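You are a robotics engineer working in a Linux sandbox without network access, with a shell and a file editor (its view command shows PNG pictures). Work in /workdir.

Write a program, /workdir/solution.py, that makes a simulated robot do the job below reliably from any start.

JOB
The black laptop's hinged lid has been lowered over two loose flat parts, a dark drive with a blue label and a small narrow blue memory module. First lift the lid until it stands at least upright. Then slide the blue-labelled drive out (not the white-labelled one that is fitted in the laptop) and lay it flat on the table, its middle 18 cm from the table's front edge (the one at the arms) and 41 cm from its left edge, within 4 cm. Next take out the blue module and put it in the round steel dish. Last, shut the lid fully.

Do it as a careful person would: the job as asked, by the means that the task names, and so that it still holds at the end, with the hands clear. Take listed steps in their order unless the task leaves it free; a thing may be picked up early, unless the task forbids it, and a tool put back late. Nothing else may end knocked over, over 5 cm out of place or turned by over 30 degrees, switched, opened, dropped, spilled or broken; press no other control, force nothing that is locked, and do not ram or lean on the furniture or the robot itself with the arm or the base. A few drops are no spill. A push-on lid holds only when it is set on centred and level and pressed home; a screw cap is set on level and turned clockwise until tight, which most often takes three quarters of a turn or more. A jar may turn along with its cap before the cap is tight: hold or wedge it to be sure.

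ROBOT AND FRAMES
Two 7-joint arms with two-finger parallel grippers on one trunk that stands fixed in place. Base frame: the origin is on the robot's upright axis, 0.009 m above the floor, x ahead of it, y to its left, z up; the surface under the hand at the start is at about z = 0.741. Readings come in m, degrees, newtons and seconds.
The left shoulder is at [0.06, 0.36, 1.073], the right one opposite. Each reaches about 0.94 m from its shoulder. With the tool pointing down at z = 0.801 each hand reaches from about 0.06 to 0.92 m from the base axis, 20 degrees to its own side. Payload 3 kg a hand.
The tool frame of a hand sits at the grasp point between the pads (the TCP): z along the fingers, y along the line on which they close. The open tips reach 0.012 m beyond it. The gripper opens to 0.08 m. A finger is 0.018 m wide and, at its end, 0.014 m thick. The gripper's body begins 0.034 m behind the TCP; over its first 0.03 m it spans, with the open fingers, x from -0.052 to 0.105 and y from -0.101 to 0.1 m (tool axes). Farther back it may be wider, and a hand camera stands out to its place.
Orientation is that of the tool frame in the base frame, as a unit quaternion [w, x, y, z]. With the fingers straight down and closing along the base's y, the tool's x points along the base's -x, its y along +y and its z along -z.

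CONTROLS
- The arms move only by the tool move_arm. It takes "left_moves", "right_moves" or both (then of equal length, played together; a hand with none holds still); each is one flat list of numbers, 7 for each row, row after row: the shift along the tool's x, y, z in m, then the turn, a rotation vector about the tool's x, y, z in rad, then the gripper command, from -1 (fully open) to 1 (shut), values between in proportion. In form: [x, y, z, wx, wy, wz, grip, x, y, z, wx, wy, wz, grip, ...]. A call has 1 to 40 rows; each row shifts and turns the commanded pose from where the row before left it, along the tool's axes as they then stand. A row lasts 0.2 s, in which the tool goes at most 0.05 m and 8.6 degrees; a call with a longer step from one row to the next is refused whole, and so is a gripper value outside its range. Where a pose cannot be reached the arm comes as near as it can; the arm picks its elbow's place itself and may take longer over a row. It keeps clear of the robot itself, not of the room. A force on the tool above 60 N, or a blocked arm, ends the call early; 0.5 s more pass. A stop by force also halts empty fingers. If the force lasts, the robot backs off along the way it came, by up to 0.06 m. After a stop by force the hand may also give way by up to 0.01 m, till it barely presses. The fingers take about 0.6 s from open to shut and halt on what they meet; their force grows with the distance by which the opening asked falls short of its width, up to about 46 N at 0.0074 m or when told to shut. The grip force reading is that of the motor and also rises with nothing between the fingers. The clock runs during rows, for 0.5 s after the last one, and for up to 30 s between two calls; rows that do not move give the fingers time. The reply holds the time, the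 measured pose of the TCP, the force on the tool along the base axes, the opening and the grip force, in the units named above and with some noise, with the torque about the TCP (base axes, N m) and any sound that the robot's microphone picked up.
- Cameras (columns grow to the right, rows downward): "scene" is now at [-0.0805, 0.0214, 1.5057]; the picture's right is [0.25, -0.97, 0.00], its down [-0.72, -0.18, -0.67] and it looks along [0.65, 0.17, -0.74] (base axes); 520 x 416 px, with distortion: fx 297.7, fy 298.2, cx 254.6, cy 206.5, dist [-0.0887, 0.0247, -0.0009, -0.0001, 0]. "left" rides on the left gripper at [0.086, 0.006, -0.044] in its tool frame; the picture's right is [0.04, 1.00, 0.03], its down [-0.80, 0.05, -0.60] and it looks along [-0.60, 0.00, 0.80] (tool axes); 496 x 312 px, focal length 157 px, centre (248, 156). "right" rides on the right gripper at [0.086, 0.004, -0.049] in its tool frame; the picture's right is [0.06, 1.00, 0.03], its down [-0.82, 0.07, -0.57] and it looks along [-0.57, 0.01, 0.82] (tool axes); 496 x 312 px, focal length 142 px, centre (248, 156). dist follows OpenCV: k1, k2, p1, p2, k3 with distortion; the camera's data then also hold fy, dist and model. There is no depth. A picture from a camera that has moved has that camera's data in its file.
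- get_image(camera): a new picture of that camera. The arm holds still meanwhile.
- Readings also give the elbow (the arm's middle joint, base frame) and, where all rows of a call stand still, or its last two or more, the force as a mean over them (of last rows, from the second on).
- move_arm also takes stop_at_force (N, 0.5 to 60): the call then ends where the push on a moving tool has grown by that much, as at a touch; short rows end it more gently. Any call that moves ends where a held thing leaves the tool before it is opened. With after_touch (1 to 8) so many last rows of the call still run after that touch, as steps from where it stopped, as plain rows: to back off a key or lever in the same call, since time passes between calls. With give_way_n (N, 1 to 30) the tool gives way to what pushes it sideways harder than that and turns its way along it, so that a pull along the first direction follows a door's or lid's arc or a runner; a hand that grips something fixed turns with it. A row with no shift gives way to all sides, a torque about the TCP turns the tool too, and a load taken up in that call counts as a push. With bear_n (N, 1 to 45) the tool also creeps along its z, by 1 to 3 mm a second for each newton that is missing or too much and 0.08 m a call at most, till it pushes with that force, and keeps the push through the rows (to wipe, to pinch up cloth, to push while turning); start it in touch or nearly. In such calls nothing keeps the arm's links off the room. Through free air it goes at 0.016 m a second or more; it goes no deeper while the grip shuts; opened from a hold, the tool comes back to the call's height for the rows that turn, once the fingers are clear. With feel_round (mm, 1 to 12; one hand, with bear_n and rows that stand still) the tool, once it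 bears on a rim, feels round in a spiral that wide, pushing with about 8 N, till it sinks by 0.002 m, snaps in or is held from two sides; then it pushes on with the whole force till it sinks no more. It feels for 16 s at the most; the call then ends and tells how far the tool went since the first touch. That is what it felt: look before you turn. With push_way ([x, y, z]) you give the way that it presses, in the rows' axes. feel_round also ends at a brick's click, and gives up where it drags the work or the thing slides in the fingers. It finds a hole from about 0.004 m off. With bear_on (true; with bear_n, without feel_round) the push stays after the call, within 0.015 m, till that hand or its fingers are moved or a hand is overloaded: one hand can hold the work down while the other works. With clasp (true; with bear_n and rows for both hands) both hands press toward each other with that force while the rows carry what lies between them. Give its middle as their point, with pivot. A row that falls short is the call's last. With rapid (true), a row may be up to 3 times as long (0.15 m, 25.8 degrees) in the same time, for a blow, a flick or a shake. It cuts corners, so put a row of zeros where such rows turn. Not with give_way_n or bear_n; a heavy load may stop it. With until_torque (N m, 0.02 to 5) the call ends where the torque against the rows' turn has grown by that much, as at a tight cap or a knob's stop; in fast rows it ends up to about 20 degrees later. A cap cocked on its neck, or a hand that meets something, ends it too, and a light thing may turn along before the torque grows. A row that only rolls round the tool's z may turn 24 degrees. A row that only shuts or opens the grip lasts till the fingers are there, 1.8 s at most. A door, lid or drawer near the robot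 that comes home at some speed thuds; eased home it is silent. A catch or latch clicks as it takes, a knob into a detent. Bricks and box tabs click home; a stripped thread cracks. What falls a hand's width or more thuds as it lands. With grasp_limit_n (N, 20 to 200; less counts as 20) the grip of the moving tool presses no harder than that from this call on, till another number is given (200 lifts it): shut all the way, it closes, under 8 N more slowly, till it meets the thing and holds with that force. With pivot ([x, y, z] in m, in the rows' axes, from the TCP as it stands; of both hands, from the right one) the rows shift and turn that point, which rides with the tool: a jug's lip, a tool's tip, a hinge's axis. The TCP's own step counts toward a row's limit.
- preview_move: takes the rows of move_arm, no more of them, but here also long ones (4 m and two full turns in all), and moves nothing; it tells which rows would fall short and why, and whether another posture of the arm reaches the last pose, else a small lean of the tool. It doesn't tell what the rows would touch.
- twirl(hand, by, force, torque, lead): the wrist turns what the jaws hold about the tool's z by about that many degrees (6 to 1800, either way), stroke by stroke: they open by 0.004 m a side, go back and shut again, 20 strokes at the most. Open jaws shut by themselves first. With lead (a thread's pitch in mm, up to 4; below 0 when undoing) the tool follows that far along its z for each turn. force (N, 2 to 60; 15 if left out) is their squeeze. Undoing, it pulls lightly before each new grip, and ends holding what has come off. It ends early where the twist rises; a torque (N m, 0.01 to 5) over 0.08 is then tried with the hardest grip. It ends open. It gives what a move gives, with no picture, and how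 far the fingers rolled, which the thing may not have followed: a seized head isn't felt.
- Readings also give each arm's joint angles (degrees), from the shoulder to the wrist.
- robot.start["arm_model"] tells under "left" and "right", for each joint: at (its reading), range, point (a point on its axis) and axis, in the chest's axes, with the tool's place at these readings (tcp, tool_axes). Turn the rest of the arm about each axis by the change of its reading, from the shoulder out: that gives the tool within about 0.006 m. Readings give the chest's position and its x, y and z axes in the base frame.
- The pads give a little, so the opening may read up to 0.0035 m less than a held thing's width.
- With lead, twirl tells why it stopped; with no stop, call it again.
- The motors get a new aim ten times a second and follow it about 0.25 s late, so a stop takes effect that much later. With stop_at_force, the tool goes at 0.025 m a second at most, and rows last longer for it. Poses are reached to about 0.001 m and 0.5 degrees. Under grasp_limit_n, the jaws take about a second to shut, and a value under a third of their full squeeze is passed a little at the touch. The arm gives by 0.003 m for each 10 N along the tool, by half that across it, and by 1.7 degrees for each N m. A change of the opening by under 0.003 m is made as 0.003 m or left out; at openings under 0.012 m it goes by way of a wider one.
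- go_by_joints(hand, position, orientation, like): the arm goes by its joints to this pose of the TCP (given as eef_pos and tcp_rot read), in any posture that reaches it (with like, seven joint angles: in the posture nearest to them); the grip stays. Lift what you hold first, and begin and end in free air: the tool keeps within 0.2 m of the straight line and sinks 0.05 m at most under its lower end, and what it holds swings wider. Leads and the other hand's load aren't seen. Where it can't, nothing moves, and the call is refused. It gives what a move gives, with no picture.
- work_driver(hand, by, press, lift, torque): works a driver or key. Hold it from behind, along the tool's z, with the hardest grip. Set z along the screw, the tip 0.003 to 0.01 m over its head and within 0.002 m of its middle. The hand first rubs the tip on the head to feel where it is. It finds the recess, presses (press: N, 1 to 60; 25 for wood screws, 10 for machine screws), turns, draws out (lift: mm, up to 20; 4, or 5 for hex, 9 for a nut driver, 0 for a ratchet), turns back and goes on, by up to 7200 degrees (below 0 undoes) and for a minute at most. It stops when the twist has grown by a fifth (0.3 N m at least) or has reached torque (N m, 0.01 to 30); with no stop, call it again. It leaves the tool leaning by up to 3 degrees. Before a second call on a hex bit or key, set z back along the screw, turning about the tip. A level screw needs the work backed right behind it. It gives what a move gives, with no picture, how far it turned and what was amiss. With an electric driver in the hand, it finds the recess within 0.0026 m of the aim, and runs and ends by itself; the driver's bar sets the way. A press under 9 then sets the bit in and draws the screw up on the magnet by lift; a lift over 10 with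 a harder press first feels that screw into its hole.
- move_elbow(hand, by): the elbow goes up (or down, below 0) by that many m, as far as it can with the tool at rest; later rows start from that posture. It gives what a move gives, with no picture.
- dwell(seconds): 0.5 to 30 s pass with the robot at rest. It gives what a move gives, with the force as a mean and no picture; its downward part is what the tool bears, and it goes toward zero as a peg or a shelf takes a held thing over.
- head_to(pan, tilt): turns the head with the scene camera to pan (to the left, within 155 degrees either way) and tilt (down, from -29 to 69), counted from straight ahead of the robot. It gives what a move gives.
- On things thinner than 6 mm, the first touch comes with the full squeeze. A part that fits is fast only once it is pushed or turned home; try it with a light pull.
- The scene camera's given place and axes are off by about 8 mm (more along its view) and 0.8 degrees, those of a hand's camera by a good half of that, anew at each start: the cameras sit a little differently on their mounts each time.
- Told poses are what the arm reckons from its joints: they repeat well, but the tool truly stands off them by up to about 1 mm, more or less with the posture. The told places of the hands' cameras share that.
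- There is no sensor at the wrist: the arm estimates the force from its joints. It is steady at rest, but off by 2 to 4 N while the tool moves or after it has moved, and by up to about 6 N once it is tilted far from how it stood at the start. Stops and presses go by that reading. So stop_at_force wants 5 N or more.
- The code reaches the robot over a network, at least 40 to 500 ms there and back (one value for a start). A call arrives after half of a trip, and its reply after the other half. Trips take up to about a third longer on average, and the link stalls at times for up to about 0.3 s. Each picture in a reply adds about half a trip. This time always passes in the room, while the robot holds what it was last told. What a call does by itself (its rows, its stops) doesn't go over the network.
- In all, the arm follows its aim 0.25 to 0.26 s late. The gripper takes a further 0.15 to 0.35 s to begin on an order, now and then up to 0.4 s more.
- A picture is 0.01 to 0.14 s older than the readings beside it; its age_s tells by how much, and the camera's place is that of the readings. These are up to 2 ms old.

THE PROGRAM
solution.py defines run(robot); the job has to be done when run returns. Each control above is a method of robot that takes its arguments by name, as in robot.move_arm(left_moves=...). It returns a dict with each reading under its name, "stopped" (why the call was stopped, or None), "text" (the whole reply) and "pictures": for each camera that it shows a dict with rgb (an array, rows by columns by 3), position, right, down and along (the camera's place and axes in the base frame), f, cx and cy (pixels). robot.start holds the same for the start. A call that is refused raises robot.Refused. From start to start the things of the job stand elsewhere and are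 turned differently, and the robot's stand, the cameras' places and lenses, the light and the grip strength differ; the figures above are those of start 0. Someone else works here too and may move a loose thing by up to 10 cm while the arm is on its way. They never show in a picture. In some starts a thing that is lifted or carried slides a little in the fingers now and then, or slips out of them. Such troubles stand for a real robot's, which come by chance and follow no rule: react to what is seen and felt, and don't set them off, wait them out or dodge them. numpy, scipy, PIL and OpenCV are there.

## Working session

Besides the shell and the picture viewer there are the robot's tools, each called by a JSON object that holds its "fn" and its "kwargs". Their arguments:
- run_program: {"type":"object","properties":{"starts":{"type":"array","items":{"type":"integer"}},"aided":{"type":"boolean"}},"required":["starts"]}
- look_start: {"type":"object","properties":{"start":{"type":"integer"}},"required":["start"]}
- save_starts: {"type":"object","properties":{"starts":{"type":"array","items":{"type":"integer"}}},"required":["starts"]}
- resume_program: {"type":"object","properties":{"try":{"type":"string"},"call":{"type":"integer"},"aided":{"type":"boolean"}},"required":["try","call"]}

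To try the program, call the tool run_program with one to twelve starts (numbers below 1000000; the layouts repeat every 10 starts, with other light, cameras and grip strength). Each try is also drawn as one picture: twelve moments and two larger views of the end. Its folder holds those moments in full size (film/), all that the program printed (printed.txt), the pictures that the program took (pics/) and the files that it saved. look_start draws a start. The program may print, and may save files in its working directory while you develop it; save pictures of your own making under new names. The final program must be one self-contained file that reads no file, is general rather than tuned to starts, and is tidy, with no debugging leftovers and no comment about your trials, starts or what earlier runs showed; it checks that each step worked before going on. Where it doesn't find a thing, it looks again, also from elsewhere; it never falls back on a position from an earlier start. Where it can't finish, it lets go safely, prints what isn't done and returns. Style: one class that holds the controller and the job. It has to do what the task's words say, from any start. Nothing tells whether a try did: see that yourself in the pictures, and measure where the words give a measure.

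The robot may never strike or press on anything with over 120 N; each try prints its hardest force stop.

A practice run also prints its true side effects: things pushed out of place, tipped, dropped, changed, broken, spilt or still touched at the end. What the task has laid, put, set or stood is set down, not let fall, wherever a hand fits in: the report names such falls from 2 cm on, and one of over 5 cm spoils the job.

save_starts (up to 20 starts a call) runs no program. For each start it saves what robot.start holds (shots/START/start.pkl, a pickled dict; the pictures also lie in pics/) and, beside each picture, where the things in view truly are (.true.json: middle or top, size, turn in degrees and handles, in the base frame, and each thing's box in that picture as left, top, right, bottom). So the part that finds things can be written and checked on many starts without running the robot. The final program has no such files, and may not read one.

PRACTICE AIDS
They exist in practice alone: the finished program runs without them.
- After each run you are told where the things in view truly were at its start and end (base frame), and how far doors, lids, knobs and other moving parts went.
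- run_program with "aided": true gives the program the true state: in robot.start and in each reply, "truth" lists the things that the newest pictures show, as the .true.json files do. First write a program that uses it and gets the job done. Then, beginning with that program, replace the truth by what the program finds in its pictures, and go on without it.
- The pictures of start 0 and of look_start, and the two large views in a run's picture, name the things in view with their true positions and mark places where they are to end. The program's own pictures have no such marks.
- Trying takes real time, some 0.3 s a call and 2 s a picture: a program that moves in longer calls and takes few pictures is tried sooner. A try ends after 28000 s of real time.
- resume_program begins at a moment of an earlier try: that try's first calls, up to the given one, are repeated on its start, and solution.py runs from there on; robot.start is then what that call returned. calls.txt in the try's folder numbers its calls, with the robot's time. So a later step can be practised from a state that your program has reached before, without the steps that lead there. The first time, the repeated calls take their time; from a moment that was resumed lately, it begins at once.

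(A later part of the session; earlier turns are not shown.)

View /workdir/dev/m.png

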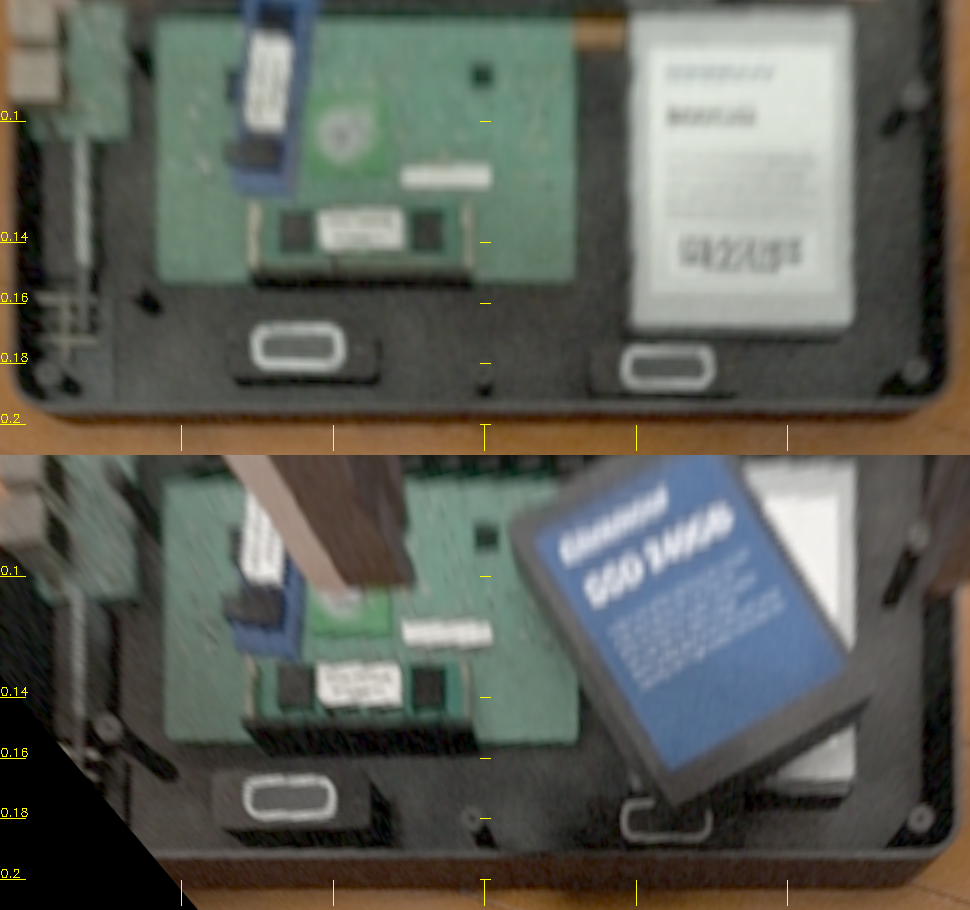

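```bash
cd /workdir && ls && ls dev && wc -l dev/main.py && sed -n 1,420p dev/main.py
```

```text
dev
pics
runs
shots
solution.py
start0
e1.py
e2.py
e3.py
e4.py
e5.py
e6.py
ed.py
hold.py
hold2.py
hook.py
ik1.py
ik2.py
ik3.py
ik4.py
ik5.py
lg.sh
lib.py
m.png
m0.png
m1.png
main.py
main_v1.py
main_v2.py
mont.py
mp.py
ov.py
shape.py
sm.py
t1.py
t2.py
t3.py
t4.py
t5.py
tab.py
tl.py
tp.py
ts.py
u.py
vb.py
vis0.py
vis1.py
vis2.py
x1.py
952 dev/main.py
"""Open the laptop, take out the loose drive and the blue memory module, and shut the lid again.

The laptop is light and its hinge can be stiff, so one hand pins the base while the other works the
lid. Things are found by fitting their shapes to the pictures; heights are found by touch.
Lengths are in m and angles in degrees, all in the robot's base frame.
"""
from itertools import product
from types import SimpleNamespace

import cv2
import numpy as np
from scipy import ndimage
from scipy.optimize import least_squares
from scipy.spatial.transform import Rotation

UP = np.array([0.0, 0.0, 1.0])

# The robot.
SIDE = {"left": 1, "right": -1}
SHOULDER = {hand: np.array([0.06, 0.36 * side, 1.073]) for hand, side in SIDE.items()}
TIP = 0.012                                         # from the TCP to the finger tips
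WRIST = 0.21                                        # from the TCP back to the wrist
FOLDED = 0.31                                       # the arm cannot fold the wrist closer to the shoulder
OPEN = 0.08
USUAL_POSTURE = [15, 25, 0, 110, -20, 35, -45]
CAMERA_UP_POSTURE = [20, 20, 15, 125, -110, 45, -35]
ROUGH_TABLE_HEIGHT = 0.741                          # used until the table has been touched

# The things. Outlines are boxes: from and to along [away from the hinge, left, thickness].
HINGE_HEIGHT = 0.017
BASE_DEPTH, RIM_HEIGHT = 0.1984, 0.014
LID_LENGTH, LID_THICKNESS, HALF_WIDTH = 0.195, 0.0062, 0.150
BASE_BOX = np.array([[0.0, -HALF_WIDTH, 0.002], [BASE_DEPTH, HALF_WIDTH, RIM_HEIGHT]])
LID_BOX = np.array([[0.002, -HALF_WIDTH, 0.0], [LID_LENGTH, HALF_WIDTH, LID_THICKNESS]])
DISH_RADIUS, DISH_HEIGHT, DISH_FLOOR = 0.058, 0.022, 0.004
# blue: size of the blue area; seat: height of what the part lies on in the laptop;
# lowest: how far down the finger tips may go there without taking hold of what is fitted below.
DRIVE = SimpleNamespace(name="drive", blue=(0.080, 0.060), width=0.070, thickness=0.007,
                        seat=0.010, lowest=0.0112, opening=OPEN, squeeze=40, within=0.02)
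MODULE = SimpleNamespace(name="module", blue=(0.070, 0.023), width=0.022, thickness=0.002,
                         seat=0.007, lowest=0.0, opening=0.036, squeeze=25, within=0.018)

# The job.
DRIVE_FROM_FRONT, DRIVE_FROM_LEFT = 0.18, 0.41
HALF_OPEN, WIDE_OPEN = 65, 103
ROOM_FOR_HAND = 55                                  # from this lid angle on a hand can stand on the rim
PIN_FORCE = 40


# ---------------------------------------------------------------- geometry

def unit(vector):
    return vector / np.linalg.norm(vector)


def between(first, second, angle):
    """The direction that lies `angle` from `first` toward `second`, which is square to it."""
    return first * np.cos(np.radians(angle)) + second * np.sin(np.radians(angle))


def heading(angle):
    return np.array([np.cos(np.radians(angle)), np.sin(np.radians(angle)), 0.0])


def bearing(vector):
    return np.degrees(np.arctan2(vector[1], vector[0]))


def nearest_yaw(yaw, wanted):
    """Of the two ways along a line, the one nearer to `wanted`."""
    return wanted + (yaw - wanted + 90) % 180 - 90


def easiest_yaw(hand, place, yaw):
    return nearest_yaw(yaw, bearing(place - SHOULDER[hand]) - 15 * SIDE[hand])


def apart(first, second):
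    """The distance between two places, seen from above."""
    return np.hypot(first[0] - second[0], first[1] - second[1])


def tool_axes(fingers, closing):
    return np.column_stack([np.cross(closing, fingers), closing, fingers])


def pointing_down(yaw, lean=0):
    """Tool axes with the camera looking toward `yaw` and the fingers leaning that way."""
    return tool_axes(between(-UP, heading(yaw), lean), heading(yaw + 90))


def within_fold(hand, position, axes):
    """Tool axes for a place close to the shoulder: tipped just enough to keep the wrist farther out."""
    lacking = np.clip(FOLDED - apart(position - WRIST * axes[:, 2], SHOULDER[hand]), 0, WRIST / 2)
    tipping = np.arcsin(lacking / WRIST) * unit(np.cross(UP, position - SHOULDER[hand]))
    return Rotation.from_rotvec(tipping).as_matrix() @ axes


def level_grid(centre, span, cell):
    steps = np.arange(-span, span, cell)
    x, y = np.meshgrid(steps, steps)
    return centre + np.stack([x, y, 0 * x], -1)


def enclosing_rectangle(points):
    """Middle, (length, width) and yaw of the smallest rectangle round level points."""
    middle, size, yaw = cv2.minAreaRect((1000 * points[:, :2]).astype(np.float32))
    return np.array(middle) / 1000, np.sort(size)[::-1] / 1000, yaw + 90 * (size[1] > size[0])


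# ---------------------------------------------------------------- pictures

def make_view(picture):
    """A white-balanced picture with its camera and its colour classes."""
    rgb = cv2.GaussianBlur(np.asarray(picture["rgb"], np.float32), (0, 0), 0.6) + 1
    pale = rgb[(np.ptp(rgb, axis=2) < 0.3 * rgb.max(axis=2)) & (rgb.max(axis=2) < 235)]
    white = np.median(pale[pale.sum(1) >= np.percentile(pale.sum(1), 90)], axis=0)
    r, g, b = (rgb * white.mean() / white).transpose(2, 0, 1)
    redness = (r - g) / (r + g + 30)
    return SimpleNamespace(
        r=r, g=g, b=b, white=white.mean(), redness=redness,
        wood=(redness > 0.11) & (r - b > 0.2 * (r + b + 30)),
        blueness=np.minimum(2.5 * (b - g) / (b + g + 30), (b - r) / (b + r + 30)),
        place=np.array(picture["position"]),
        axes=np.array([picture["right"], picture["down"], picture["along"]]),
        focal=np.array([picture["f"], picture.get("fy", picture["f"])]),
        centre=np.array([picture["cx"], picture["cy"]]) - 0.5,
        lens=picture.get("dist", np.zeros(5)))


def remounted(view, tool, error):
    """The view with its camera shifted (m) and turned (rad) by `error`, given in the tool's axes."""
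    turn = Rotation.from_rotvec(tool @ error[3:]).as_matrix()
    return SimpleNamespace(**{**vars(view), "place": view.place + tool @ error[:3], "axes": view.axes @ turn.T})


def project(view, points):
    local = (points - view.place) @ view.axes.T
    depth = np.maximum(local[..., 2], 1e-4)
    x, y = local[..., 0] / depth, local[..., 1] / depth
    k1, k2, p1, p2, k3 = view.lens
    rr = np.minimum(x * x + y * y, 2.5)
    radial = 1 + rr * (k1 + rr * (k2 + rr * k3))
    bent = [x * radial + 2 * p1 * x * y + p2 * (rr + 2 * x * x), y * radial + 2 * p2 * x * y + p1 * (rr + 2 * y * y)]
    return np.stack(bent, -1) * view.focal + view.centre


def sample(image, pixels):
    pixels = np.clip(pixels, -100, 10000).astype(np.float32)
    return cv2.remap(np.asarray(image, np.float32), pixels, None, cv2.INTER_LINEAR)


def project_edges(view, points, along, outward):
    """Pixels of points on edges, their outward normals in the picture, and which are in view."""
    pixels = project(view, points)
    tangents = project(view, points + 1e-4 * along) - pixels
    normals = tangents[:, ::-1] * [1, -1] / (np.linalg.norm(tangents, axis=1, keepdims=True) + 1e-12)
    normals *= np.sign((normals * (project(view, points + 1e-4 * outward) - pixels)).sum(1, keepdims=True))
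    return pixels, normals, ((pixels > 3) & (pixels < np.array(view.r.shape[::-1]) - 4)).all(1)


def fit_outline(outline, guess, spread, contrast, inside, outside, reaches):
    """Adjust parameters until outline(parameters) lies on the picture's edges.

    An edge is where `contrast` rises from class `inside` to class `outside`; it is sought within each of
    `reaches` (pixels) in turn. Returns the parameters, the points that lie on an edge and those in view.
    """
    change = np.zeros(len(guess))
    for reach in reaches:
        pixels, normals, visible = outline(guess + change * spread)
        offsets = np.arange(-reach - 3, reach + 3.1, 0.25)
        across = pixels[:, None] + offsets[:, None] * normals[:, None]
        rise = ndimage.gaussian_filter1d(sample(contrast, across), 4, order=1, mode="nearest")[:, 12:-12]
        rise *= (sample(inside, across)[:, :-24] > 0.5) & (sample(outside, across)[:, 24:] > 0.5)
        offset = offsets[12 + rise.argmax(1)]
        found = visible & (rise.max(1) > 0.5) & (np.abs(offset) < reach)
        edges = pixels + offset[:, None] * normals

        def misses(trial):
            return ((outline(guess + trial * spread)[0] - edges) * normals).sum(1)

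        def cost(trial):
            miss = misses(trial)[found] / max(0.6, reach / 5)
            return np.r_[2 * np.sign(miss) * np.sqrt(np.log1p(miss ** 2)), trial]

        change = least_squares(cost, change, max_nfev=15).x
    return guess + change * spread, found & (np.abs(misses(change)) < 1.5), visible


def best_match(marks, grid, template, yaws):
    """Score, place and yaw at which template(along, across) best matches marks on a level grid."""
    cell = grid[0, 1, 0] - grid[0, 0, 0]
    steps = cell * np.arange(-round(0.085 / cell), round(0.085 / cell) + 1)
    x, y = np.meshgrid(steps, steps)
    matches = []
    for yaw in yaws:
        kernel = template(between(x, y, yaw), between(y, -x, yaw))
        scores = cv2.filter2D(marks, -1, kernel / kernel[kernel > 0].sum(), borderType=cv2.BORDER_CONSTANT)
        matches.append((scores.max(), grid.reshape(-1, 3)[scores.argmax()], yaw))
    return max(matches, key=lambda match: match[0])


# ---------------------------------------------------------------- finding things (None: not found)

def find_mount_error(view, position, tool):
    """How a hand camera sits off its told place, from the open finger tips seen against the table."""
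    edges = [[[0.009, side * y, 0.0097], [0, 1, 0], [0, 0, 1]]
             for side in (-1, 1) for y in np.linspace(0.042, 0.051, 10)]
    edges += [[[0.009, side * 0.0538, z], [0, 0, 1], [0, side, 0]]
              for side in (-1, 1) for z in np.linspace(-0.002, 0.007, 10)]
    points, along, outward = np.array(edges).transpose(1, 0, 2) @ tool.T
    error, on_edge, _ = fit_outline(
        lambda error: project_edges(remounted(view, tool, error), position + points, along, outward),
        np.zeros(6), np.repeat([0.004, 0.006], 3), view.r - view.b, ~view.wood, view.wood, (26, 16, 8, 3))
    return error if on_edge.reshape(4, -1).sum(1).min() >= 6 else None


def table_top(view):
    """The table's pixels, told strictly from a brownish floor."""
    return view.redness > 0.7 * np.percentile(view.redness, 95)


def find_table_roughly(view, height):
    """x, y and yaw of the table's front left corner."""
    grid = level_grid(np.array([0.65, 0.1, height]), 0.6, 0.004)
    top = ndimage.binary_opening(sample(table_top(view), project(view, grid)) > 0.5, iterations=3)
    labels, count = ndimage.label(top)
    if count == 0:
        return None
    points = grid[labels == 1 + np.bincount(labels.ravel())[1:].argmax()]
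    yaw = (enclosing_rectangle(points)[2] + 45) % 90 - 45
    deep, left = heading(yaw), heading(yaw + 90)
    return np.r_[((points @ deep).min() * deep + (points @ left).max() * left)[:2], yaw]


def fit_table(view, guess, height):
    """The table's front left corner, from its two edges seen from above."""
    steps = np.linspace(0.05, 0.5, 30)[:, None]

    def outline(corner):
        deep, left = np.tile(heading(corner[2]), (30, 1)), np.tile(heading(corner[2] + 90), (30, 1))
        points = np.r_[corner[:2], height] + np.r_[-steps * left, steps * deep]
        return project_edges(view, points, np.r_[left, deep], np.r_[-deep, left])

    top = table_top(view)
    corner, on_edge, _ = fit_outline(outline, guess, np.array([0.05, 0.05, 5]), view.g - view.r, top, ~top, (40, 12, 4))
    return corner if on_edge.reshape(2, -1).sum(1).min() >= 12 else None


def find_bare_spot(view, near):
    """A place on the table with room round it for the open fingers."""
    grid = level_grid(near, 0.25, 0.005)
    bare = ndimage.binary_closing(sample(table_top(view), project(view, grid)) > 0.5)
    room = np.minimum(0.005 * ndimage.distance_transform_edt(bare), 0.14)
    return grid.reshape(-1, 3)[(room - 0.2 * np.linalg.norm(grid - near, axis=2)).argmax()]


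# Points on the long edges of a unit box, the edges' directions, and the normals of the faces beside them.
BOX_EDGES = np.array(
    [[[u, a, b], [1, 0, 0], [0, 2 * a - 1, 0], [0, 0, 2 * b - 1]]
     for u in np.linspace(0.08, 0.92, 16) for a in (0, 1) for b in (0, 1)]
    + [[[a, u, b], [0, 1, 0], [2 * a - 1, 0, 0], [0, 0, 2 * b - 1]]
       for u in np.linspace(0.05, 0.95, 24) for a in (0, 1) for b in (0, 1)]).transpose(1, 0, 2)


def laptop_boxes(laptop, height):
    """Origin, axes and box of base and lid, for a laptop given as x and y of the hinge, yaw and lid angle."""
    foot, front, left = np.r_[laptop[:2], height], -heading(laptop[2]), heading(laptop[2] + 90)
    lid_axes = np.array([between(front, UP, laptop[3]), left, between(front, UP, laptop[3] + 90)])
    return (foot, np.array([front, left, UP]), BASE_BOX), (foot + HINGE_HEIGHT * UP, lid_axes, LID_BOX)


def laptop_outline(view, laptop, height):
    """The edges of base and lid that are seen against the background."""
    base, lid = laptop_boxes(laptop, height)
    shares, along, face, next_face = BOX_EDGES
    pieces = []
    for (origin, axes, box), (other_origin, other_axes, other_box) in ((base, lid), (lid, base)):
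        points = origin + (box[0] + shares * (box[1] - box[0])) @ axes
        rays = points - view.place
        pixels, normals, visible = project_edges(view, points, along @ axes, (face + next_face) @ axes)
        on_contour = (rays * (face @ axes)).sum(1) * (rays * (next_face @ axes)).sum(1) < 0
        walls = other_box + [[-0.003, 0, -0.004], [0, 0, 0.004]] - other_axes @ (view.place - other_origin)
        crossings = walls[:, None] / (rays @ other_axes.T + 1e-12)
        past_other = crossings.min(0).max(1) > crossings.max(0).min(1)
        pieces.append((pixels, normals, visible & on_contour & past_other))
    return [np.concatenate(piece) for piece in zip(*pieces)]


def fit_laptop(view, guess, height, lid_spread):
    """The laptop near a guess, and the share of its outline that lies on edges in the picture."""
    laptop, on_edge, visible = fit_outline(
        lambda laptop: laptop_outline(view, laptop, height), guess, np.array([0.02, 0.02, 8, lid_spread]),
        view.r - 0.7 * view.b, ~view.wood & (view.r < 0.75 * view.white), view.wood | (view.r > 0.6 * view.white),
        (14, 6, 3))
    return laptop, on_edge.sum() / max(visible.sum(), 60)


def search_laptop(view, around, height, span, turn, lid_angles):
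    """The laptop anywhere within `span` and `turn` of x, y and yaw in `around`."""
    dark = np.where(~view.wood & (view.g < 0.5 * view.white), 1.0, -1.0)

    def covered_dark(laptop):
        cover = np.zeros(dark.shape, np.uint8)
        for origin, axes, box in laptop_boxes(laptop, height):
            corners = project(view, origin + np.array(list(product(*box.T))) @ axes)
            cv2.fillConvexPoly(cover, cv2.convexHull(np.int32(corners.clip(-3000, 3000).round())), 1)
        return dark[cover > 0].sum()

    def with_best_lid(base):
        return max((np.r_[base[:3], lid] for lid in lid_angles), key=covered_dark)

    shifts = np.arange(-span, span + 0.01, 0.03)
    guesses = [with_best_lid(around[:3] + change) for change in product(shifts, shifts, range(-turn, turn + 1, 15))]
    guesses.sort(key=covered_dark, reverse=True)
    fits = []
    while guesses and len(fits) < 8:
        rough, _ = fit_laptop(view, guesses[0], height, 10)
        fits.append(fit_laptop(view, with_best_lid(rough), height, 5))
        guesses = [guess for guess in guesses if apart(guess, guesses[0]) > 0.02]
    laptop, share = max(fits, key=lambda fit: fit[1])
    return laptop if share > 0.55 else None


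def find_dish(view, around, span):
    """The dish's middle; `around` lies at the height of its rim."""
    def template(x, y):
        return np.where(np.hypot(x, y) < DISH_RADIUS, 1.0, -1.0 * (np.hypot(x, y) < 1.42 * DISH_RADIUS))

    grid = level_grid(around, span, 0.002)
    steel = np.where(view.wood, -1.0, view.r > 0.22 * view.white)
    score, middle, _ = best_match(sample(steel, project(view, grid)), grid, template, [0])
    return middle if score > 1.05 else None


def find_part(view, part, around, span, others):
    """Middle and yaw of a part's blue area, away from the `others`; `around` lies at the height of its top."""
    def beyond(along, across):
        return np.maximum(0.5 * (np.abs(along) - part.blue[0] / 2), np.abs(across) - part.blue[1] / 2)

    def template(along, across):
        outside = beyond(along, across)
        return (outside < 0.001) - 2.5 * ((outside > 0.005) & (outside < 0.018))

    def misfit(rectangle):
        return np.abs(np.log(rectangle[1] / part.blue + 1e-6)).max()

    grid = level_grid(around, span, 0.002)
    blue = sample(np.clip(view.blueness / 0.1 - 0.7, 0, 1), project(view, grid))
    for other in others:
        blue[np.linalg.norm(grid - other, axis=2) < 0.06] = 0
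    for _ in range(4):
        score, middle, yaw = best_match(blue, grid, template, range(0, 180, 5))
        if score < 0.04:
            break
        patch = level_grid(middle, 0.07, 0.0005)
        near = beyond((patch - middle) @ heading(yaw), (patch - middle) @ heading(yaw + 90)) < 0.009
        blueness = near * ndimage.grey_opening(sample(view.blueness, project(view, patch)), 5)
        areas = [patch[blueness > least] for least in (0.2, 0.15, 0.1, 0.06) if blueness.max() > least]
        best = min(map(enclosing_rectangle, areas), key=misfit, default=None)
        if best is not None and misfit(best) < 0.3:
            return np.r_[best[0], around[2]], best[2]
        blue[np.linalg.norm(grid - middle, axis=2) < 0.045] = 0
    return None


class LaptopJob:
    """The controller and the job. A step that cannot be done raises RuntimeError."""

    def __init__(self, robot):
        self.robot = robot
        self.readings = robot.start
        self.opening = {hand: OPEN for hand in SIDE}
        self.mount_error = {}
        self.table = ROUGH_TABLE_HEIGHT
        self.laptop = None                          # x and y of the hinge's middle, yaw, lid angle
        self.dish = None
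        self.drive_goal = None
        self.seen_at = {}
        self.held = None                            # which hand holds which part, and how

    # ------------------------------------------------------------ controller

    def pose(self, hand):
        w, x, y, z = self.readings[hand + "_tcp_rot"]
        return np.array(self.readings[hand + "_eef_pos"]), Rotation.from_quat([x, y, z, w]).as_matrix()

    def tip_height(self, hand):
        return self.pose(hand)[0][2] - TIP - self.table

    def above(self, place, height):
        return np.array([place[0], place[1], self.table + height])

    def rows(self, hand, poses, step=0.045, turn_step=8):
        """Rows of move_arm that lead the hand in straight lines through (position, axes) poses."""
        position, axes = self.pose(hand)
        rows = []
        for target, target_axes in poses:
            shift = target - position
            turn = Rotation.from_matrix(axes.T @ within_fold(hand, target, target_axes)).as_rotvec()
            count = 1 + int(max(np.linalg.norm(shift) / step, np.degrees(np.linalg.norm(turn)) / turn_step))
            for _ in range(count):
                rows.append([*(axes.T @ shift / count), *(turn / count), 1 - 2 * self.opening[hand] / OPEN])
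                axes = axes @ Rotation.from_rotvec(turn / count).as_matrix()
            position = target
        return np.array(rows)

    def play(self, hand, rows, **options):
        """Run rows; returns why they were stopped, or None."""
        for first in range(0, len(rows), 40):
            moves = {hand + "_moves": rows[first:first + 40].ravel().tolist()}
            self.readings = self.robot.move_arm(**moves, **options)
            if self.readings["stopped"]:
                return self.readings["stopped"]
        return None

    def move(self, hand, *poses, step=0.045, **options):
        return self.play(hand, self.rows(hand, poses, step), **options)

    def shift(self, hand, by, step=0.02, **options):
```

```bash
cd /workdir && sed -n 420,952p dev/main.py
```

```text
    def shift(self, hand, by, step=0.02, **options):
        position, axes = self.pose(hand)
        return self.move(hand, (position + by, axes), step=step, **options)

    def stand(self, hand, count, **options):
        return self.play(hand, np.tile([0, 0, 0, 0, 0, 0, 1 - 2 * self.opening[hand] / OPEN], (count, 1)), **options)

    def travel(self, hand, *poses, step=0.045):
        """Move through free air and make sure of having arrived."""
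        stopped = self.move(hand, *poses, step=step)
        if not stopped and np.linalg.norm(self.pose(hand)[0] - poses[-1][0]) > 0.003:
            stopped = self.move(hand, poses[-1], step=0.02)
        if stopped or np.linalg.norm(self.pose(hand)[0] - poses[-1][0]) > 0.02:
            raise RuntimeError(f"the {hand} hand did not get where it had to ({stopped or 'out of reach'})")

    def change_posture(self, hand, pose, posture):
        x, y, z, w = Rotation.from_matrix(pose[1]).as_quat().tolist()
        self.readings = self.robot.go_by_joints(
            hand=hand, position=pose[0].tolist(), orientation=[w, x, y, z], like=posture)
        if self.readings["stopped"]:
            raise RuntimeError(f"the {hand} arm was stopped ({self.readings['stopped']})")

    def touch_down(self, hand, lowest, force=6):
        """Lower the finger tips slowly, to the height `lowest` at most; tells whether they met something.

        The force reading wanders, so a stop counts only if the next one comes at the same height.
        """
        last_stop = np.inf
        for _ in range(6):
            stopped = self.shift(hand, (lowest - self.tip_height(hand)) * UP, step=0.0012, stop_at_force=force)
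            if not stopped or "left the tool" in stopped:
                return self.tip_height(hand) > last_stop - 0.001
            if self.tip_height(hand) > last_stop - 0.001:
                break
            last_stop = self.tip_height(hand)
        return True

    def grip(self, hand, opening, **options):
        self.opening[hand] = opening
        self.stand(hand, 4, **options)

    def rest_pose(self, hand):
        return self.above([0.42, 0.40 * SIDE[hand]], 0.33), pointing_down(0)

    def rest(self, hand):
        """Rise, and go to the hand's own side, out of the other's way and the scene camera's view."""
        position, axes = self.pose(hand)
        if np.linalg.norm(position - self.rest_pose(hand)[0]) > 0.02:
            self.opening[hand] = OPEN
            risen = np.r_[position[0] - 0.03, position[1], max(position[2], self.table + 0.15)]
            self.travel(hand, (risen, axes), self.rest_pose(hand))

    def look(self, camera):
        view = make_view(self.robot.get_image(camera=camera)["pictures"][camera])
        if camera in self.mount_error:
            view = remounted(view, self.pose(camera)[1], self.mount_error[camera])
        return view

    # ------------------------------------------------------------ getting to know the table

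    def survey(self):
        for hand in SIDE:
            self.rest(hand)
        view, corner = self.look_over_table()
        spot = find_bare_spot(view, self.on_table(corner, DRIVE_FROM_FRONT, DRIVE_FROM_LEFT))
        self.feel_table("right", spot)
        self.calibrate_camera("right", spot)
        self.rest("right")
        self.calibrate_camera("left", spot)
        self.measure_table_edges("left", corner)

    def on_table(self, corner, from_front, from_left, height=0.0):
        return self.above(corner, height) + from_front * heading(corner[2]) - from_left * heading(corner[2] + 90)

    def look_over_table(self):
        """Rough places of laptop and dish; returns the view and the table's corner."""
        for pan, tilt in ((8, 50), (18, 42), (-4, 46)):
            self.robot.head_to(pan=pan, tilt=tilt)
            view = self.look("scene")
            corner = find_table_roughly(view, self.table)
            if corner is None:
                continue
            around = np.r_[self.on_table(corner, 0.5, 0.38)[:2], corner[2]]
            self.laptop = search_laptop(view, around, self.table, 0.27, 45, [15])
            self.dish = find_dish(view, self.on_table(corner, 0.35, 0.35, DISH_HEIGHT), 0.4)
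            if self.laptop is not None and self.dish is not None:
                return view, corner
        raise RuntimeError("the table, the laptop and the dish were not all found")

    def feel_table(self, hand, spot):
        down = pointing_down(0)
        self.travel(hand, (self.above(spot, 0.15), down), (self.above(spot, 0.035 + TIP), down))
        if not self.touch_down(hand, -0.03):
            raise RuntimeError("the table was not felt")
        self.table += self.tip_height(hand)

    def calibrate_camera(self, hand, spot):
        self.travel(hand, (self.above(spot, 0.1), pointing_down(0)))
        for height, yaw in ((0.05, 0), (0.07, 20), (0.045, -20), (0.09, 0)):
            self.travel(hand, (self.above(spot, height), pointing_down(yaw)))
            error = find_mount_error(self.look(hand), *self.pose(hand))
            if error is not None:
                self.mount_error[hand] = error
                return
        raise RuntimeError(f"the {hand} camera did not make out its fingers")

    def measure_table_edges(self, hand, guess):
        for from_front, from_left, height in ((0.13, 0.2, 0.28), (0.08, 0.14, 0.34), (0.16, 0.25, 0.36)):
            self.travel(hand, (self.on_table(guess, from_front, from_left, height), pointing_down(guess[2], -25)))
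            view = self.look(hand)
            corner = fit_table(view, guess, self.table)
            if corner is not None:
                self.drive_goal = self.on_table(corner, DRIVE_FROM_FRONT, DRIVE_FROM_LEFT)
                self.see_dish(view)
                return
        raise RuntimeError("the table's edges were not found")

    def see_dish(self, view):
        dish = find_dish(view, self.above(self.dish, DISH_HEIGHT), 0.22)
        if dish is not None:
            self.dish = dish
        return dish is not None

    # ------------------------------------------------------------ the laptop

    def on_laptop(self, from_hinge, to_left, height):
        yaw = self.laptop[2]
        return self.above(self.laptop, height) - from_hinge * heading(yaw) + to_left * heading(yaw + 90)

    def from_hinge(self, place):
        return (self.on_laptop(0, 0, 0) - place) @ heading(self.laptop[2])

    def in_laptop(self, place, margin=0.0):
        aside = (place - self.on_laptop(0, 0, 0)) @ heading(self.laptop[2] + 90)
        return abs(aside) < HALF_WIDTH + margin and 0 < self.from_hinge(place) < BASE_DEPTH + margin

    def near_and_far_hand(self):
        return sorted(SIDE, key=lambda hand: apart(SHOULDER[hand], self.on_laptop(0, 0.1 * SIDE[hand], 0)))

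    def ready_pose(self, hand):
        """Above and beside the laptop on the hand's side: clear of the lid, with the whole laptop in view."""
        return self.on_laptop(0.18, 0.27 * SIDE[hand], 0.27), self.lid_pose(hand, 0, 0, 15)[1]

    def lid_pose(self, hand, angle, overlap, lean, slant=24, outside=False, away=0.0):
        """The open hand astride the lid's free edge, with the lid at `angle`.

        The lower finger reaches `overlap` under the edge or, with `outside`, the upper one over it. The hand
        comes in at a slant from its own side, so that it acts close to the hand that pins the base.
        """
        back, left = heading(self.laptop[2]), heading(self.laptop[2] + 90)
        fingers, upper = between(-UP, back, lean), between(-UP, back, lean + 90)
        along_lid = between(-back, UP, angle)
        sign = 1 if outside else -1
        edge = self.on_laptop(0, 0.07 * SIDE[hand], HINGE_HEIGHT) + LID_LENGTH * along_lid
        edge += outside * LID_THICKNESS * between(-back, UP, angle + 90)
        edge_on_pad = sign * (lean + angle - 90) > 0
        tip = edge + overlap * (fingers if edge_on_pad else -along_lid)
        fingers = between(fingers, -SIDE[hand] * left, slant)
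        return tip - (TIP + away) * fingers - sign * OPEN / 2 * upper, tool_axes(fingers, SIDE[hand] * upper)

    def inspect_laptop(self):
        """Measure the laptop's place and lid angle afresh; leaves the near hand ready, the far one at rest."""
        near, far = self.near_and_far_hand()
        self.rest(far)
        for lift in (0.0, 0.05, 0.1):
            position, axes = self.ready_pose(near)
            self.opening[near] = OPEN
            self.travel(near, (position + lift * (UP - heading(self.laptop[2])), axes))
            view = self.look(near)
            laptop = search_laptop(view, self.laptop, self.table, 0.03, 0, range(0, 121, 8))
            if laptop is None:
                laptop = search_laptop(view, self.laptop, self.table, 0.12, 30, range(0, 121, 12))
            if laptop is not None:
                self.laptop = laptop
                return near, far
        raise RuntimeError("the laptop was not found again")

    def confirm_laptop(self, hand):
        """Refine the laptop's place from close by; tells whether it still stands where it was."""
        laptop, share = fit_laptop(self.look(hand), self.laptop, self.table, 0.3)
        if share < 0.25 or apart(laptop, self.laptop) > 0.015 or abs(laptop[2] - self.laptop[2]) > 4:
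            return False
        self.laptop[:3] = laptop[:3]
        return True

    def press_on_rim(self, hand, low, high):
        """Lower the fingers and, if they meet the rim between the two heights, keep them pressed on it."""
        if not self.touch_down(hand, low - 0.006) or not low < self.tip_height(hand) < high:
            return False
        return not self.bear_down(hand, PIN_FORCE, bear_on=True)

    def bear_down(self, hand, force, **options):
        way = self.pose(hand)[1].T @ between(-UP, -heading(self.laptop[2]), 12)
        return self.stand(hand, 10, bear_n=force, push_way=way.tolist(), **options)

    def unpin(self, hand):
        """Take the load off the arm, which has given under it, and lift the fingers clear of the rim."""
        if self.readings[hand + "_ft_force"][2] > 15:
            self.bear_down(hand, 5)
        for _ in range(5):
            if self.tip_height(hand) > RIM_HEIGHT + 0.005:
                break
            self.shift(hand, 0.012 * between(UP, heading(self.laptop[2]), 12), step=0.006)
        self.shift(hand, 0.005 * UP - 0.03 * heading(self.laptop[2]))

    def pin_under_lid(self, hand):
        """Reach in under the low lid, camera on top, and hook both open fingers over the front rim."""
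        def hook(short, height):
            axes = tool_axes(between(-UP, heading(self.laptop[2]), 55), -heading(self.laptop[2] + 90))
            return self.on_laptop(0.196 + short, 0.066 * SIDE[hand], RIM_HEIGHT + 0.014 + height), axes

        self.change_posture(hand, hook(0.08, 0.17), CAMERA_UP_POSTURE)
        self.travel(hand, hook(0.05, 0.03))
        if not self.confirm_laptop(hand):
            return False
        self.travel(hand, hook(0.02, 0.012), hook(0, 0.006), step=0.02)
        return self.press_on_rim(hand, RIM_HEIGHT - 0.007, RIM_HEIGHT + 0.003)

    def pin_from_above(self, hand):
        """Stand both open fingers on the front rim."""
        def over_rim(short, height):
            place = self.on_laptop(0.198 + short, 0.055 * SIDE[hand], RIM_HEIGHT + TIP + height)
            return place, pointing_down(self.laptop[2], 8)

        self.travel(hand, over_rim(0.05, 0.11), over_rim(0, 0.04))
        if not self.confirm_laptop(hand):
            return False
        self.travel(hand, over_rim(0, 0.008), step=0.02)
        return self.press_on_rim(hand, RIM_HEIGHT - 0.004, RIM_HEIGHT + 0.005)

    def swing_lid(self, hand, pinning, poses):
        """Lead the lid through poses; should the base get away from the pinning hand, ease it back."""
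        pinned_height = self.tip_height(pinning)
        rows = self.rows(hand, poses, step=0.01)
        for piece in np.array_split(rows, 1 + len(rows) // 8):
            before = self.pose(hand)
            if self.play(hand, piece) or self.tip_height(pinning) < pinned_height - 0.005:
                self.move(hand, before, step=0.005)
                return False
        return True

    def leave_lid(self, hand, outside=False):
        """Take the finger off the lid, draw the hand back along its fingers and go to the ready pose."""
        position, axes = self.pose(hand)
        eased = position + (0.018 if outside else -0.018) * SIDE[hand] * axes[:, 1]
        self.move(hand, (eased, axes), (eased - 0.05 * axes[:, 2], axes), step=0.015)
        self.travel(hand, self.ready_pose(hand))

    def lift_lid(self, near, far):
        """Raise the low lid half way. The finger draws out as it goes, so its drag lifts and does not shove."""
        if self.pin_under_lid(near):
            start = self.laptop[3] - 5
            self.travel(far, self.ready_pose(far), self.lid_pose(far, start, 0.02, 47, away=0.06))
            if not self.move(far, self.lid_pose(far, start, 0.02, 47), stop_at_force=10):
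                path = np.linspace([start, 0.02], [HALF_OPEN, 0.012], 12)[1:]
                self.swing_lid(far, near, [self.lid_pose(far, angle, overlap, 47) for angle, overlap in path])
            self.leave_lid(far)
            self.rest(far)
        self.unpin(near)
        self.shift(near, 0.18 * UP - 0.05 * heading(self.laptop[2]), step=0.04)
        self.change_posture(near, self.ready_pose(near), USUAL_POSTURE)

    def push_lid(self, near, far):
        """Push the half-open lid past upright. The finger slides inward, so its drag holds the hinge down."""
        if self.pin_from_above(far):
            start = self.laptop[3] - 6
            self.travel(near, self.lid_pose(near, start, 0.011, 52, away=0.04))
            path = np.linspace([start, 0.011], [WIDE_OPEN, 0.017], 10)
            self.swing_lid(near, far, [self.lid_pose(near, angle, overlap, 52) for angle, overlap in path])
            self.leave_lid(near)
        self.unpin(far)

    def open_lid(self):
        for tries_left in range(6, -1, -1):
            near, far = self.inspect_laptop()
            if self.laptop[3] > (95 if tries_left > 3 else 91):
                return
            if tries_left and self.laptop[3] < ROOM_FOR_HAND:
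                self.lift_lid(near, far)
            elif tries_left:
                self.push_lid(near, far)
        raise RuntimeError(f"the lid stands at only {self.laptop[3]:.0f} degrees")

    def lower_lid(self, near, far):
        """Draw the lid down and press it home; tells whether it was felt to lie on the base."""
        def on_lid(angle, away=0.0):
            overlap = np.interp(angle, [HALF_OPEN, WIDE_OPEN], [0.018, 0.011])
            lean, slant = np.interp(angle, [30, 100], [5, 40]), np.interp(angle, [15, 60], [0, 24])
            return self.lid_pose(near, angle, overlap, lean, slant, outside=True, away=away)

        angle = self.laptop[3]
        steep = angle > HALF_OPEN + 5
        if steep and not self.pin_from_above(far):
            self.unpin(far)
            return False
        self.travel(near, on_lid(angle + 8, away=0.05))
        self.move(near, on_lid(angle + 8), step=0.012)
        if steep:
            drawn = self.swing_lid(near, far, [on_lid(a) for a in np.linspace(angle, HALF_OPEN - 3, 10)])
            self.unpin(far)
            self.shift(far, 0.08 * (UP + heading(self.laptop[2] + 135 * SIDE[far])), step=0.04)
            self.rest(far)
            if not drawn:
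                self.leave_lid(near, outside=True)
                return False
            angle = HALF_OPEN - 8
        self.move(near, *[on_lid(a) for a in np.linspace(angle, min(angle, 5), 12)], step=0.01)
        shut_height = HINGE_HEIGHT + LID_THICKNESS
        for force in (15, 28, 40):
            self.touch_down(near, shut_height - 0.03, force)
            shut = self.tip_height(near) < shut_height
            if shut:
                break
        self.shift(near, 0.08 * UP)
        return shut

    def shut_lid(self):
        near, far = self.inspect_laptop()
        for _ in range(4):
            felt_shut = self.lower_lid(near, far)
            near, far = self.inspect_laptop()
            if felt_shut and self.laptop[3] < 3:
                return
        raise RuntimeError(f"the lid did not go home; it stands at {self.laptop[3]:.0f} degrees")

    # ------------------------------------------------------------ the loose parts

    def goal(self, part):
        """Where a part is to lie. The drive gives way a little to a dish that stands close to its place."""
        if part is MODULE:
            return self.above(self.dish, 0)
        from_dish = self.drive_goal - self.above(self.dish, 0)
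        return self.drive_goal + unit(from_dish) * np.clip(0.13 - np.linalg.norm(from_dish), 0, 0.02)

    def top_of(self, part, place):
        """The middle of the part's top, were it to lie at this place."""
        seat = DISH_FLOOR if apart(place, self.dish) < DISH_RADIUS else 0.0
        if self.in_laptop(place, 0.03):
            seat = np.interp(self.from_hinge(place) - BASE_DEPTH, [-0.03, 0, 0.03], [part.seat, RIM_HEIGHT, 0])
        return self.above(place, seat + part.thickness)

    def hand_for(self, part, place):
        """The hand that best reaches a place and the part's goal; the other one makes way."""
        hand, other = sorted(SIDE, key=lambda h: apart(SHOULDER[h], place) + 0.2 * apart(SHOULDER[h], self.goal(part)))
        self.rest(other)
        return hand

    def clear_of_lid(self, place, height):
        """A point over a place, or far enough in front of it for the hand to turn there."""
        return self.above(place, height) - max(0.0, 0.19 - self.from_hinge(place)) * heading(self.laptop[2])

    def see_part(self, hand, part, around, span):
        view = self.look(hand)
        self.see_dish(view)
        others = [place for name, place in self.seen_at.items() if name != part.name]
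        found = find_part(view, part, self.top_of(part, around), span, others)
        if found is not None and abs(self.top_of(part, found[0])[2] - found[0][2]) > 0.001:
            found = find_part(view, part, self.top_of(part, found[0]), 0.09, others)
        if found is not None:
            self.seen_at[part.name] = found[0]
        return found

    def seek(self, part):
        """Look for a part where it last was, then over the laptop and over the table; gives place and yaw."""
        looks = [(self.seen_at[part.name], 0.08)] if part.name in self.seen_at else []
        looks += [(self.on_laptop(0.11, to_left, 0), 0.12) for to_left in (0, 0.07, -0.07)]
        looks += [(self.on_laptop(0.2, 0, 0), 0.08), (self.on_laptop(0.29, 0, 0), 0.15), (self.goal(part), 0.15)]
        for place, height in looks:
            hand = self.hand_for(part, place)
            axes = pointing_down(self.laptop[2])
            self.travel(hand, (self.clear_of_lid(place, 0.15), axes), (self.clear_of_lid(place, height), axes))
            found = self.see_part(hand, part, place, 0.22)
            if found is not None:
                return found
        raise RuntimeError(f"the {part.name} was not found")

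    def grasp_pose(self, place, yaw, lean, height):
        """The hand astride a part that lies along `yaw`, with the finger tips at `height`."""
        axes = pointing_down(yaw, lean)
        return self.above(place - TIP * axes[:, 2], height + TIP), axes

    def lean_to_reach(self, hand, place, yaw):
        """The least lean along the part with which the hand reaches it with some reserve."""
        farther = place + 0.006 * unit(self.above(place, 0) - self.above(SHOULDER[hand], 0))
        for lean in range(0, 26, 5):
            rows = self.rows(hand, [self.grasp_pose(farther, yaw, lean, height) for height in (0.05, 0)], 1, 180)
            if "fall short" not in self.robot.preview_move(**{hand + "_moves": rows.ravel().tolist()})["text"]:
                break
        return lean

    def pick(self, hand, part, place, yaw, along):
        """Hover over the part, aim by the hand camera, and pinch it `along` from its middle."""
        self.opening[hand] = part.opening
        self.travel(hand, (self.clear_of_lid(place, 0.11), pointing_down(yaw)))
        lean = self.lean_to_reach(hand, place + along * heading(yaw), yaw)
        self.travel(hand, self.grasp_pose(place, yaw, lean, 0.045))
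        found = self.see_part(hand, part, place, 0.16)
        if found is None or apart(found[0], place) > 0.015 or abs(nearest_yaw(found[1], yaw) - yaw) > 12:
            return False
        place, yaw = found[0], nearest_yaw(found[1], yaw)
        self.travel(hand, self.grasp_pose(place + along * heading(yaw), yaw, lean, 0.026), step=0.01)
        self.touch_down(hand, part.lowest if self.in_laptop(place) else -0.006)
        self.grip(hand, 0.0, grasp_limit_n=part.squeeze)
        self.held = SimpleNamespace(hand=hand, part=part, lean=lean, along=along, yaw=yaw)
        if not self.still_holding():
            self.grip(hand, part.opening)
        return self.held is not None

    def still_holding(self):
        if self.held and abs(self.readings[self.held.hand + "_grip_width"] - self.held.part.width) > 0.005:
            self.held = None
        return self.held is not None

    def carry_to(self, place, yaw, height=DISH_HEIGHT + 0.011):
        """Carry the held part, level, over a place; tells whether it is still in the fingers."""
        held = self.held
        pose = self.grasp_pose(place + held.along * heading(yaw), yaw, held.lean, height)
        if self.move(held.hand, pose, step=0.015):
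            self.stand(held.hand, 3)
        self.seen_at[held.part.name] = self.pose(held.hand)[0]
        return self.still_holding()

    def carry(self, hand, part):
        """Slide the part out low over the laptop's front rim and bring it, end first, over its goal."""
        place, back = self.seen_at[part.name], heading(self.laptop[2])
        if self.in_laptop(place):
            outside = place - (BASE_DEPTH + 0.04 - self.from_hinge(place)) * back
            if not (self.carry_to(place, self.held.yaw, RIM_HEIGHT + 0.009) and self.carry_to(outside, self.laptop[2])):
                return False
            place = outside
        elif not self.carry_to(place, self.held.yaw):
            return False
        yaw = easiest_yaw(hand, place, bearing(place - self.goal(part)))
        aim = self.goal(part)
        for _ in range(5):
            if not self.carry_to(aim, yaw):
                return False
            if not self.see_dish(self.look(hand)) and part is MODULE:
                aim = aim - 0.05 * heading(yaw)
            elif apart(aim, self.goal(part)) < 0.015:
                return self.carry_to(self.goal(part), yaw)
            else:
                aim = self.goal(part)
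        raise RuntimeError("the dish was not found again")

    def way_to_room(self, part, place, yaw):
        """The way out for a part that lies too close to the dish or the laptop for a finger to get between."""
        fingers = [place + side * (part.opening / 2 + 0.007) * heading(yaw + 90) for side in (-1, 1)]
        if apart(place, self.dish) > DISH_RADIUS > min(apart(finger, self.dish) for finger in fingers) - 0.011:
            return heading(bearing(place - self.dish))
        if not self.in_laptop(place, 0.02) and any(self.in_laptop(finger, 0.011) for finger in fingers):
            return -heading(self.laptop[2])
        return None

    def drag(self, hand, part, place, yaw, way):
        """Draw a part a little along the table under the shut finger tips."""
        self.opening[hand] = 0.0
        self.travel(hand, *[self.grasp_pose(place + 0.01 * way, yaw, 0, height) for height in (0.06, 0.028)])
        self.touch_down(hand, -0.006)
        self.shift(hand, 0.04 * way, step=0.005, bear_n=6)
        self.seen_at[part.name] = self.pose(hand)[0]

    def set_down(self, hand, opening):
        self.touch_down(hand, -0.006)
        self.shift(hand, 0.001 * UP)                # so that the opening fingers do not drag the dish
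        self.grip(hand, opening)
        self.held = None

    def bring(self, part):
        """Bring a part to its goal, taking it up anew wherever it slips, until it is seen to lie there."""
        misses = 0
        for _ in range(12):
            place, yaw = self.seek(part)
            if apart(place, self.goal(part)) < part.within:
                return
            hand = self.hand_for(part, place)
            yaw = easiest_yaw(hand, place, yaw)
            way = self.way_to_room(part, place, yaw)
            if way is not None:
                self.drag(hand, part, place, yaw, way)
            elif self.pick(hand, part, place, yaw, (0, 0, -0.014, 0.014, -0.024, 0.024)[misses % 6]):
                misses = 0
                if self.carry(hand, part):
                    self.set_down(hand, part.opening)
            else:
                misses += 1
            self.shift(hand, (0.07 - self.tip_height(hand)) * UP)
            self.opening[hand] = OPEN
        raise RuntimeError(f"the {part.name} could not be brought to its place")

    def check_parts(self):
        for part in (DRIVE, MODULE):
            self.bring(part)

    # ------------------------------------------------------------ the job

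    def let_go(self):
        """From wherever the work has stopped: set down what is held, and draw both hands away."""
        if self.held:
            self.set_down(self.held.hand, self.held.part.opening)
        for hand in sorted(SIDE, key=self.tip_height, reverse=True):
            position, axes = self.pose(hand)
            if apart(position, self.rest_pose(hand)[0]) < 0.02:
                continue
            if self.laptop is not None and self.in_laptop(position, 0.01) and self.tip_height(hand) < 0.02:
                self.unpin(hand)
            self.shift(hand, -0.08 * axes[:, 2])
            self.shift(hand, (0.28 - self.tip_height(hand)) * UP - 0.05 * heading(0))
            try:
                self.change_posture(hand, self.rest_pose(hand), USUAL_POSTURE)
            except (RuntimeError, self.robot.Refused) as trouble:
                print(f"The {hand} hand stays above the table: {trouble}")

    def run(self):
        steps = [("find the things", self.survey),
                 ("open the lid", self.open_lid),
                 ("lay the drive on the table", lambda: self.bring(DRIVE)),
                 ("put the module in the dish", lambda: self.bring(MODULE)),
                 ("shut the lid", self.shut_lid),
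                 ("check that both parts still lie in their places", self.check_parts),
                 ("draw the hands back", lambda: [self.rest(hand) for hand in SIDE])]
        for done, (_, step) in enumerate(steps):
            try:
                step()
            except (RuntimeError, self.robot.Refused) as trouble:
                print(f"Stopped: {trouble}. Not done: {'; '.join(name for name, _ in steps[done:])}.")
                self.let_go()
                return
        print("Done: the drive lies on the table, the module is in the dish and the lid is shut.")


def run(robot):
    LaptopJob(robot).run()
```

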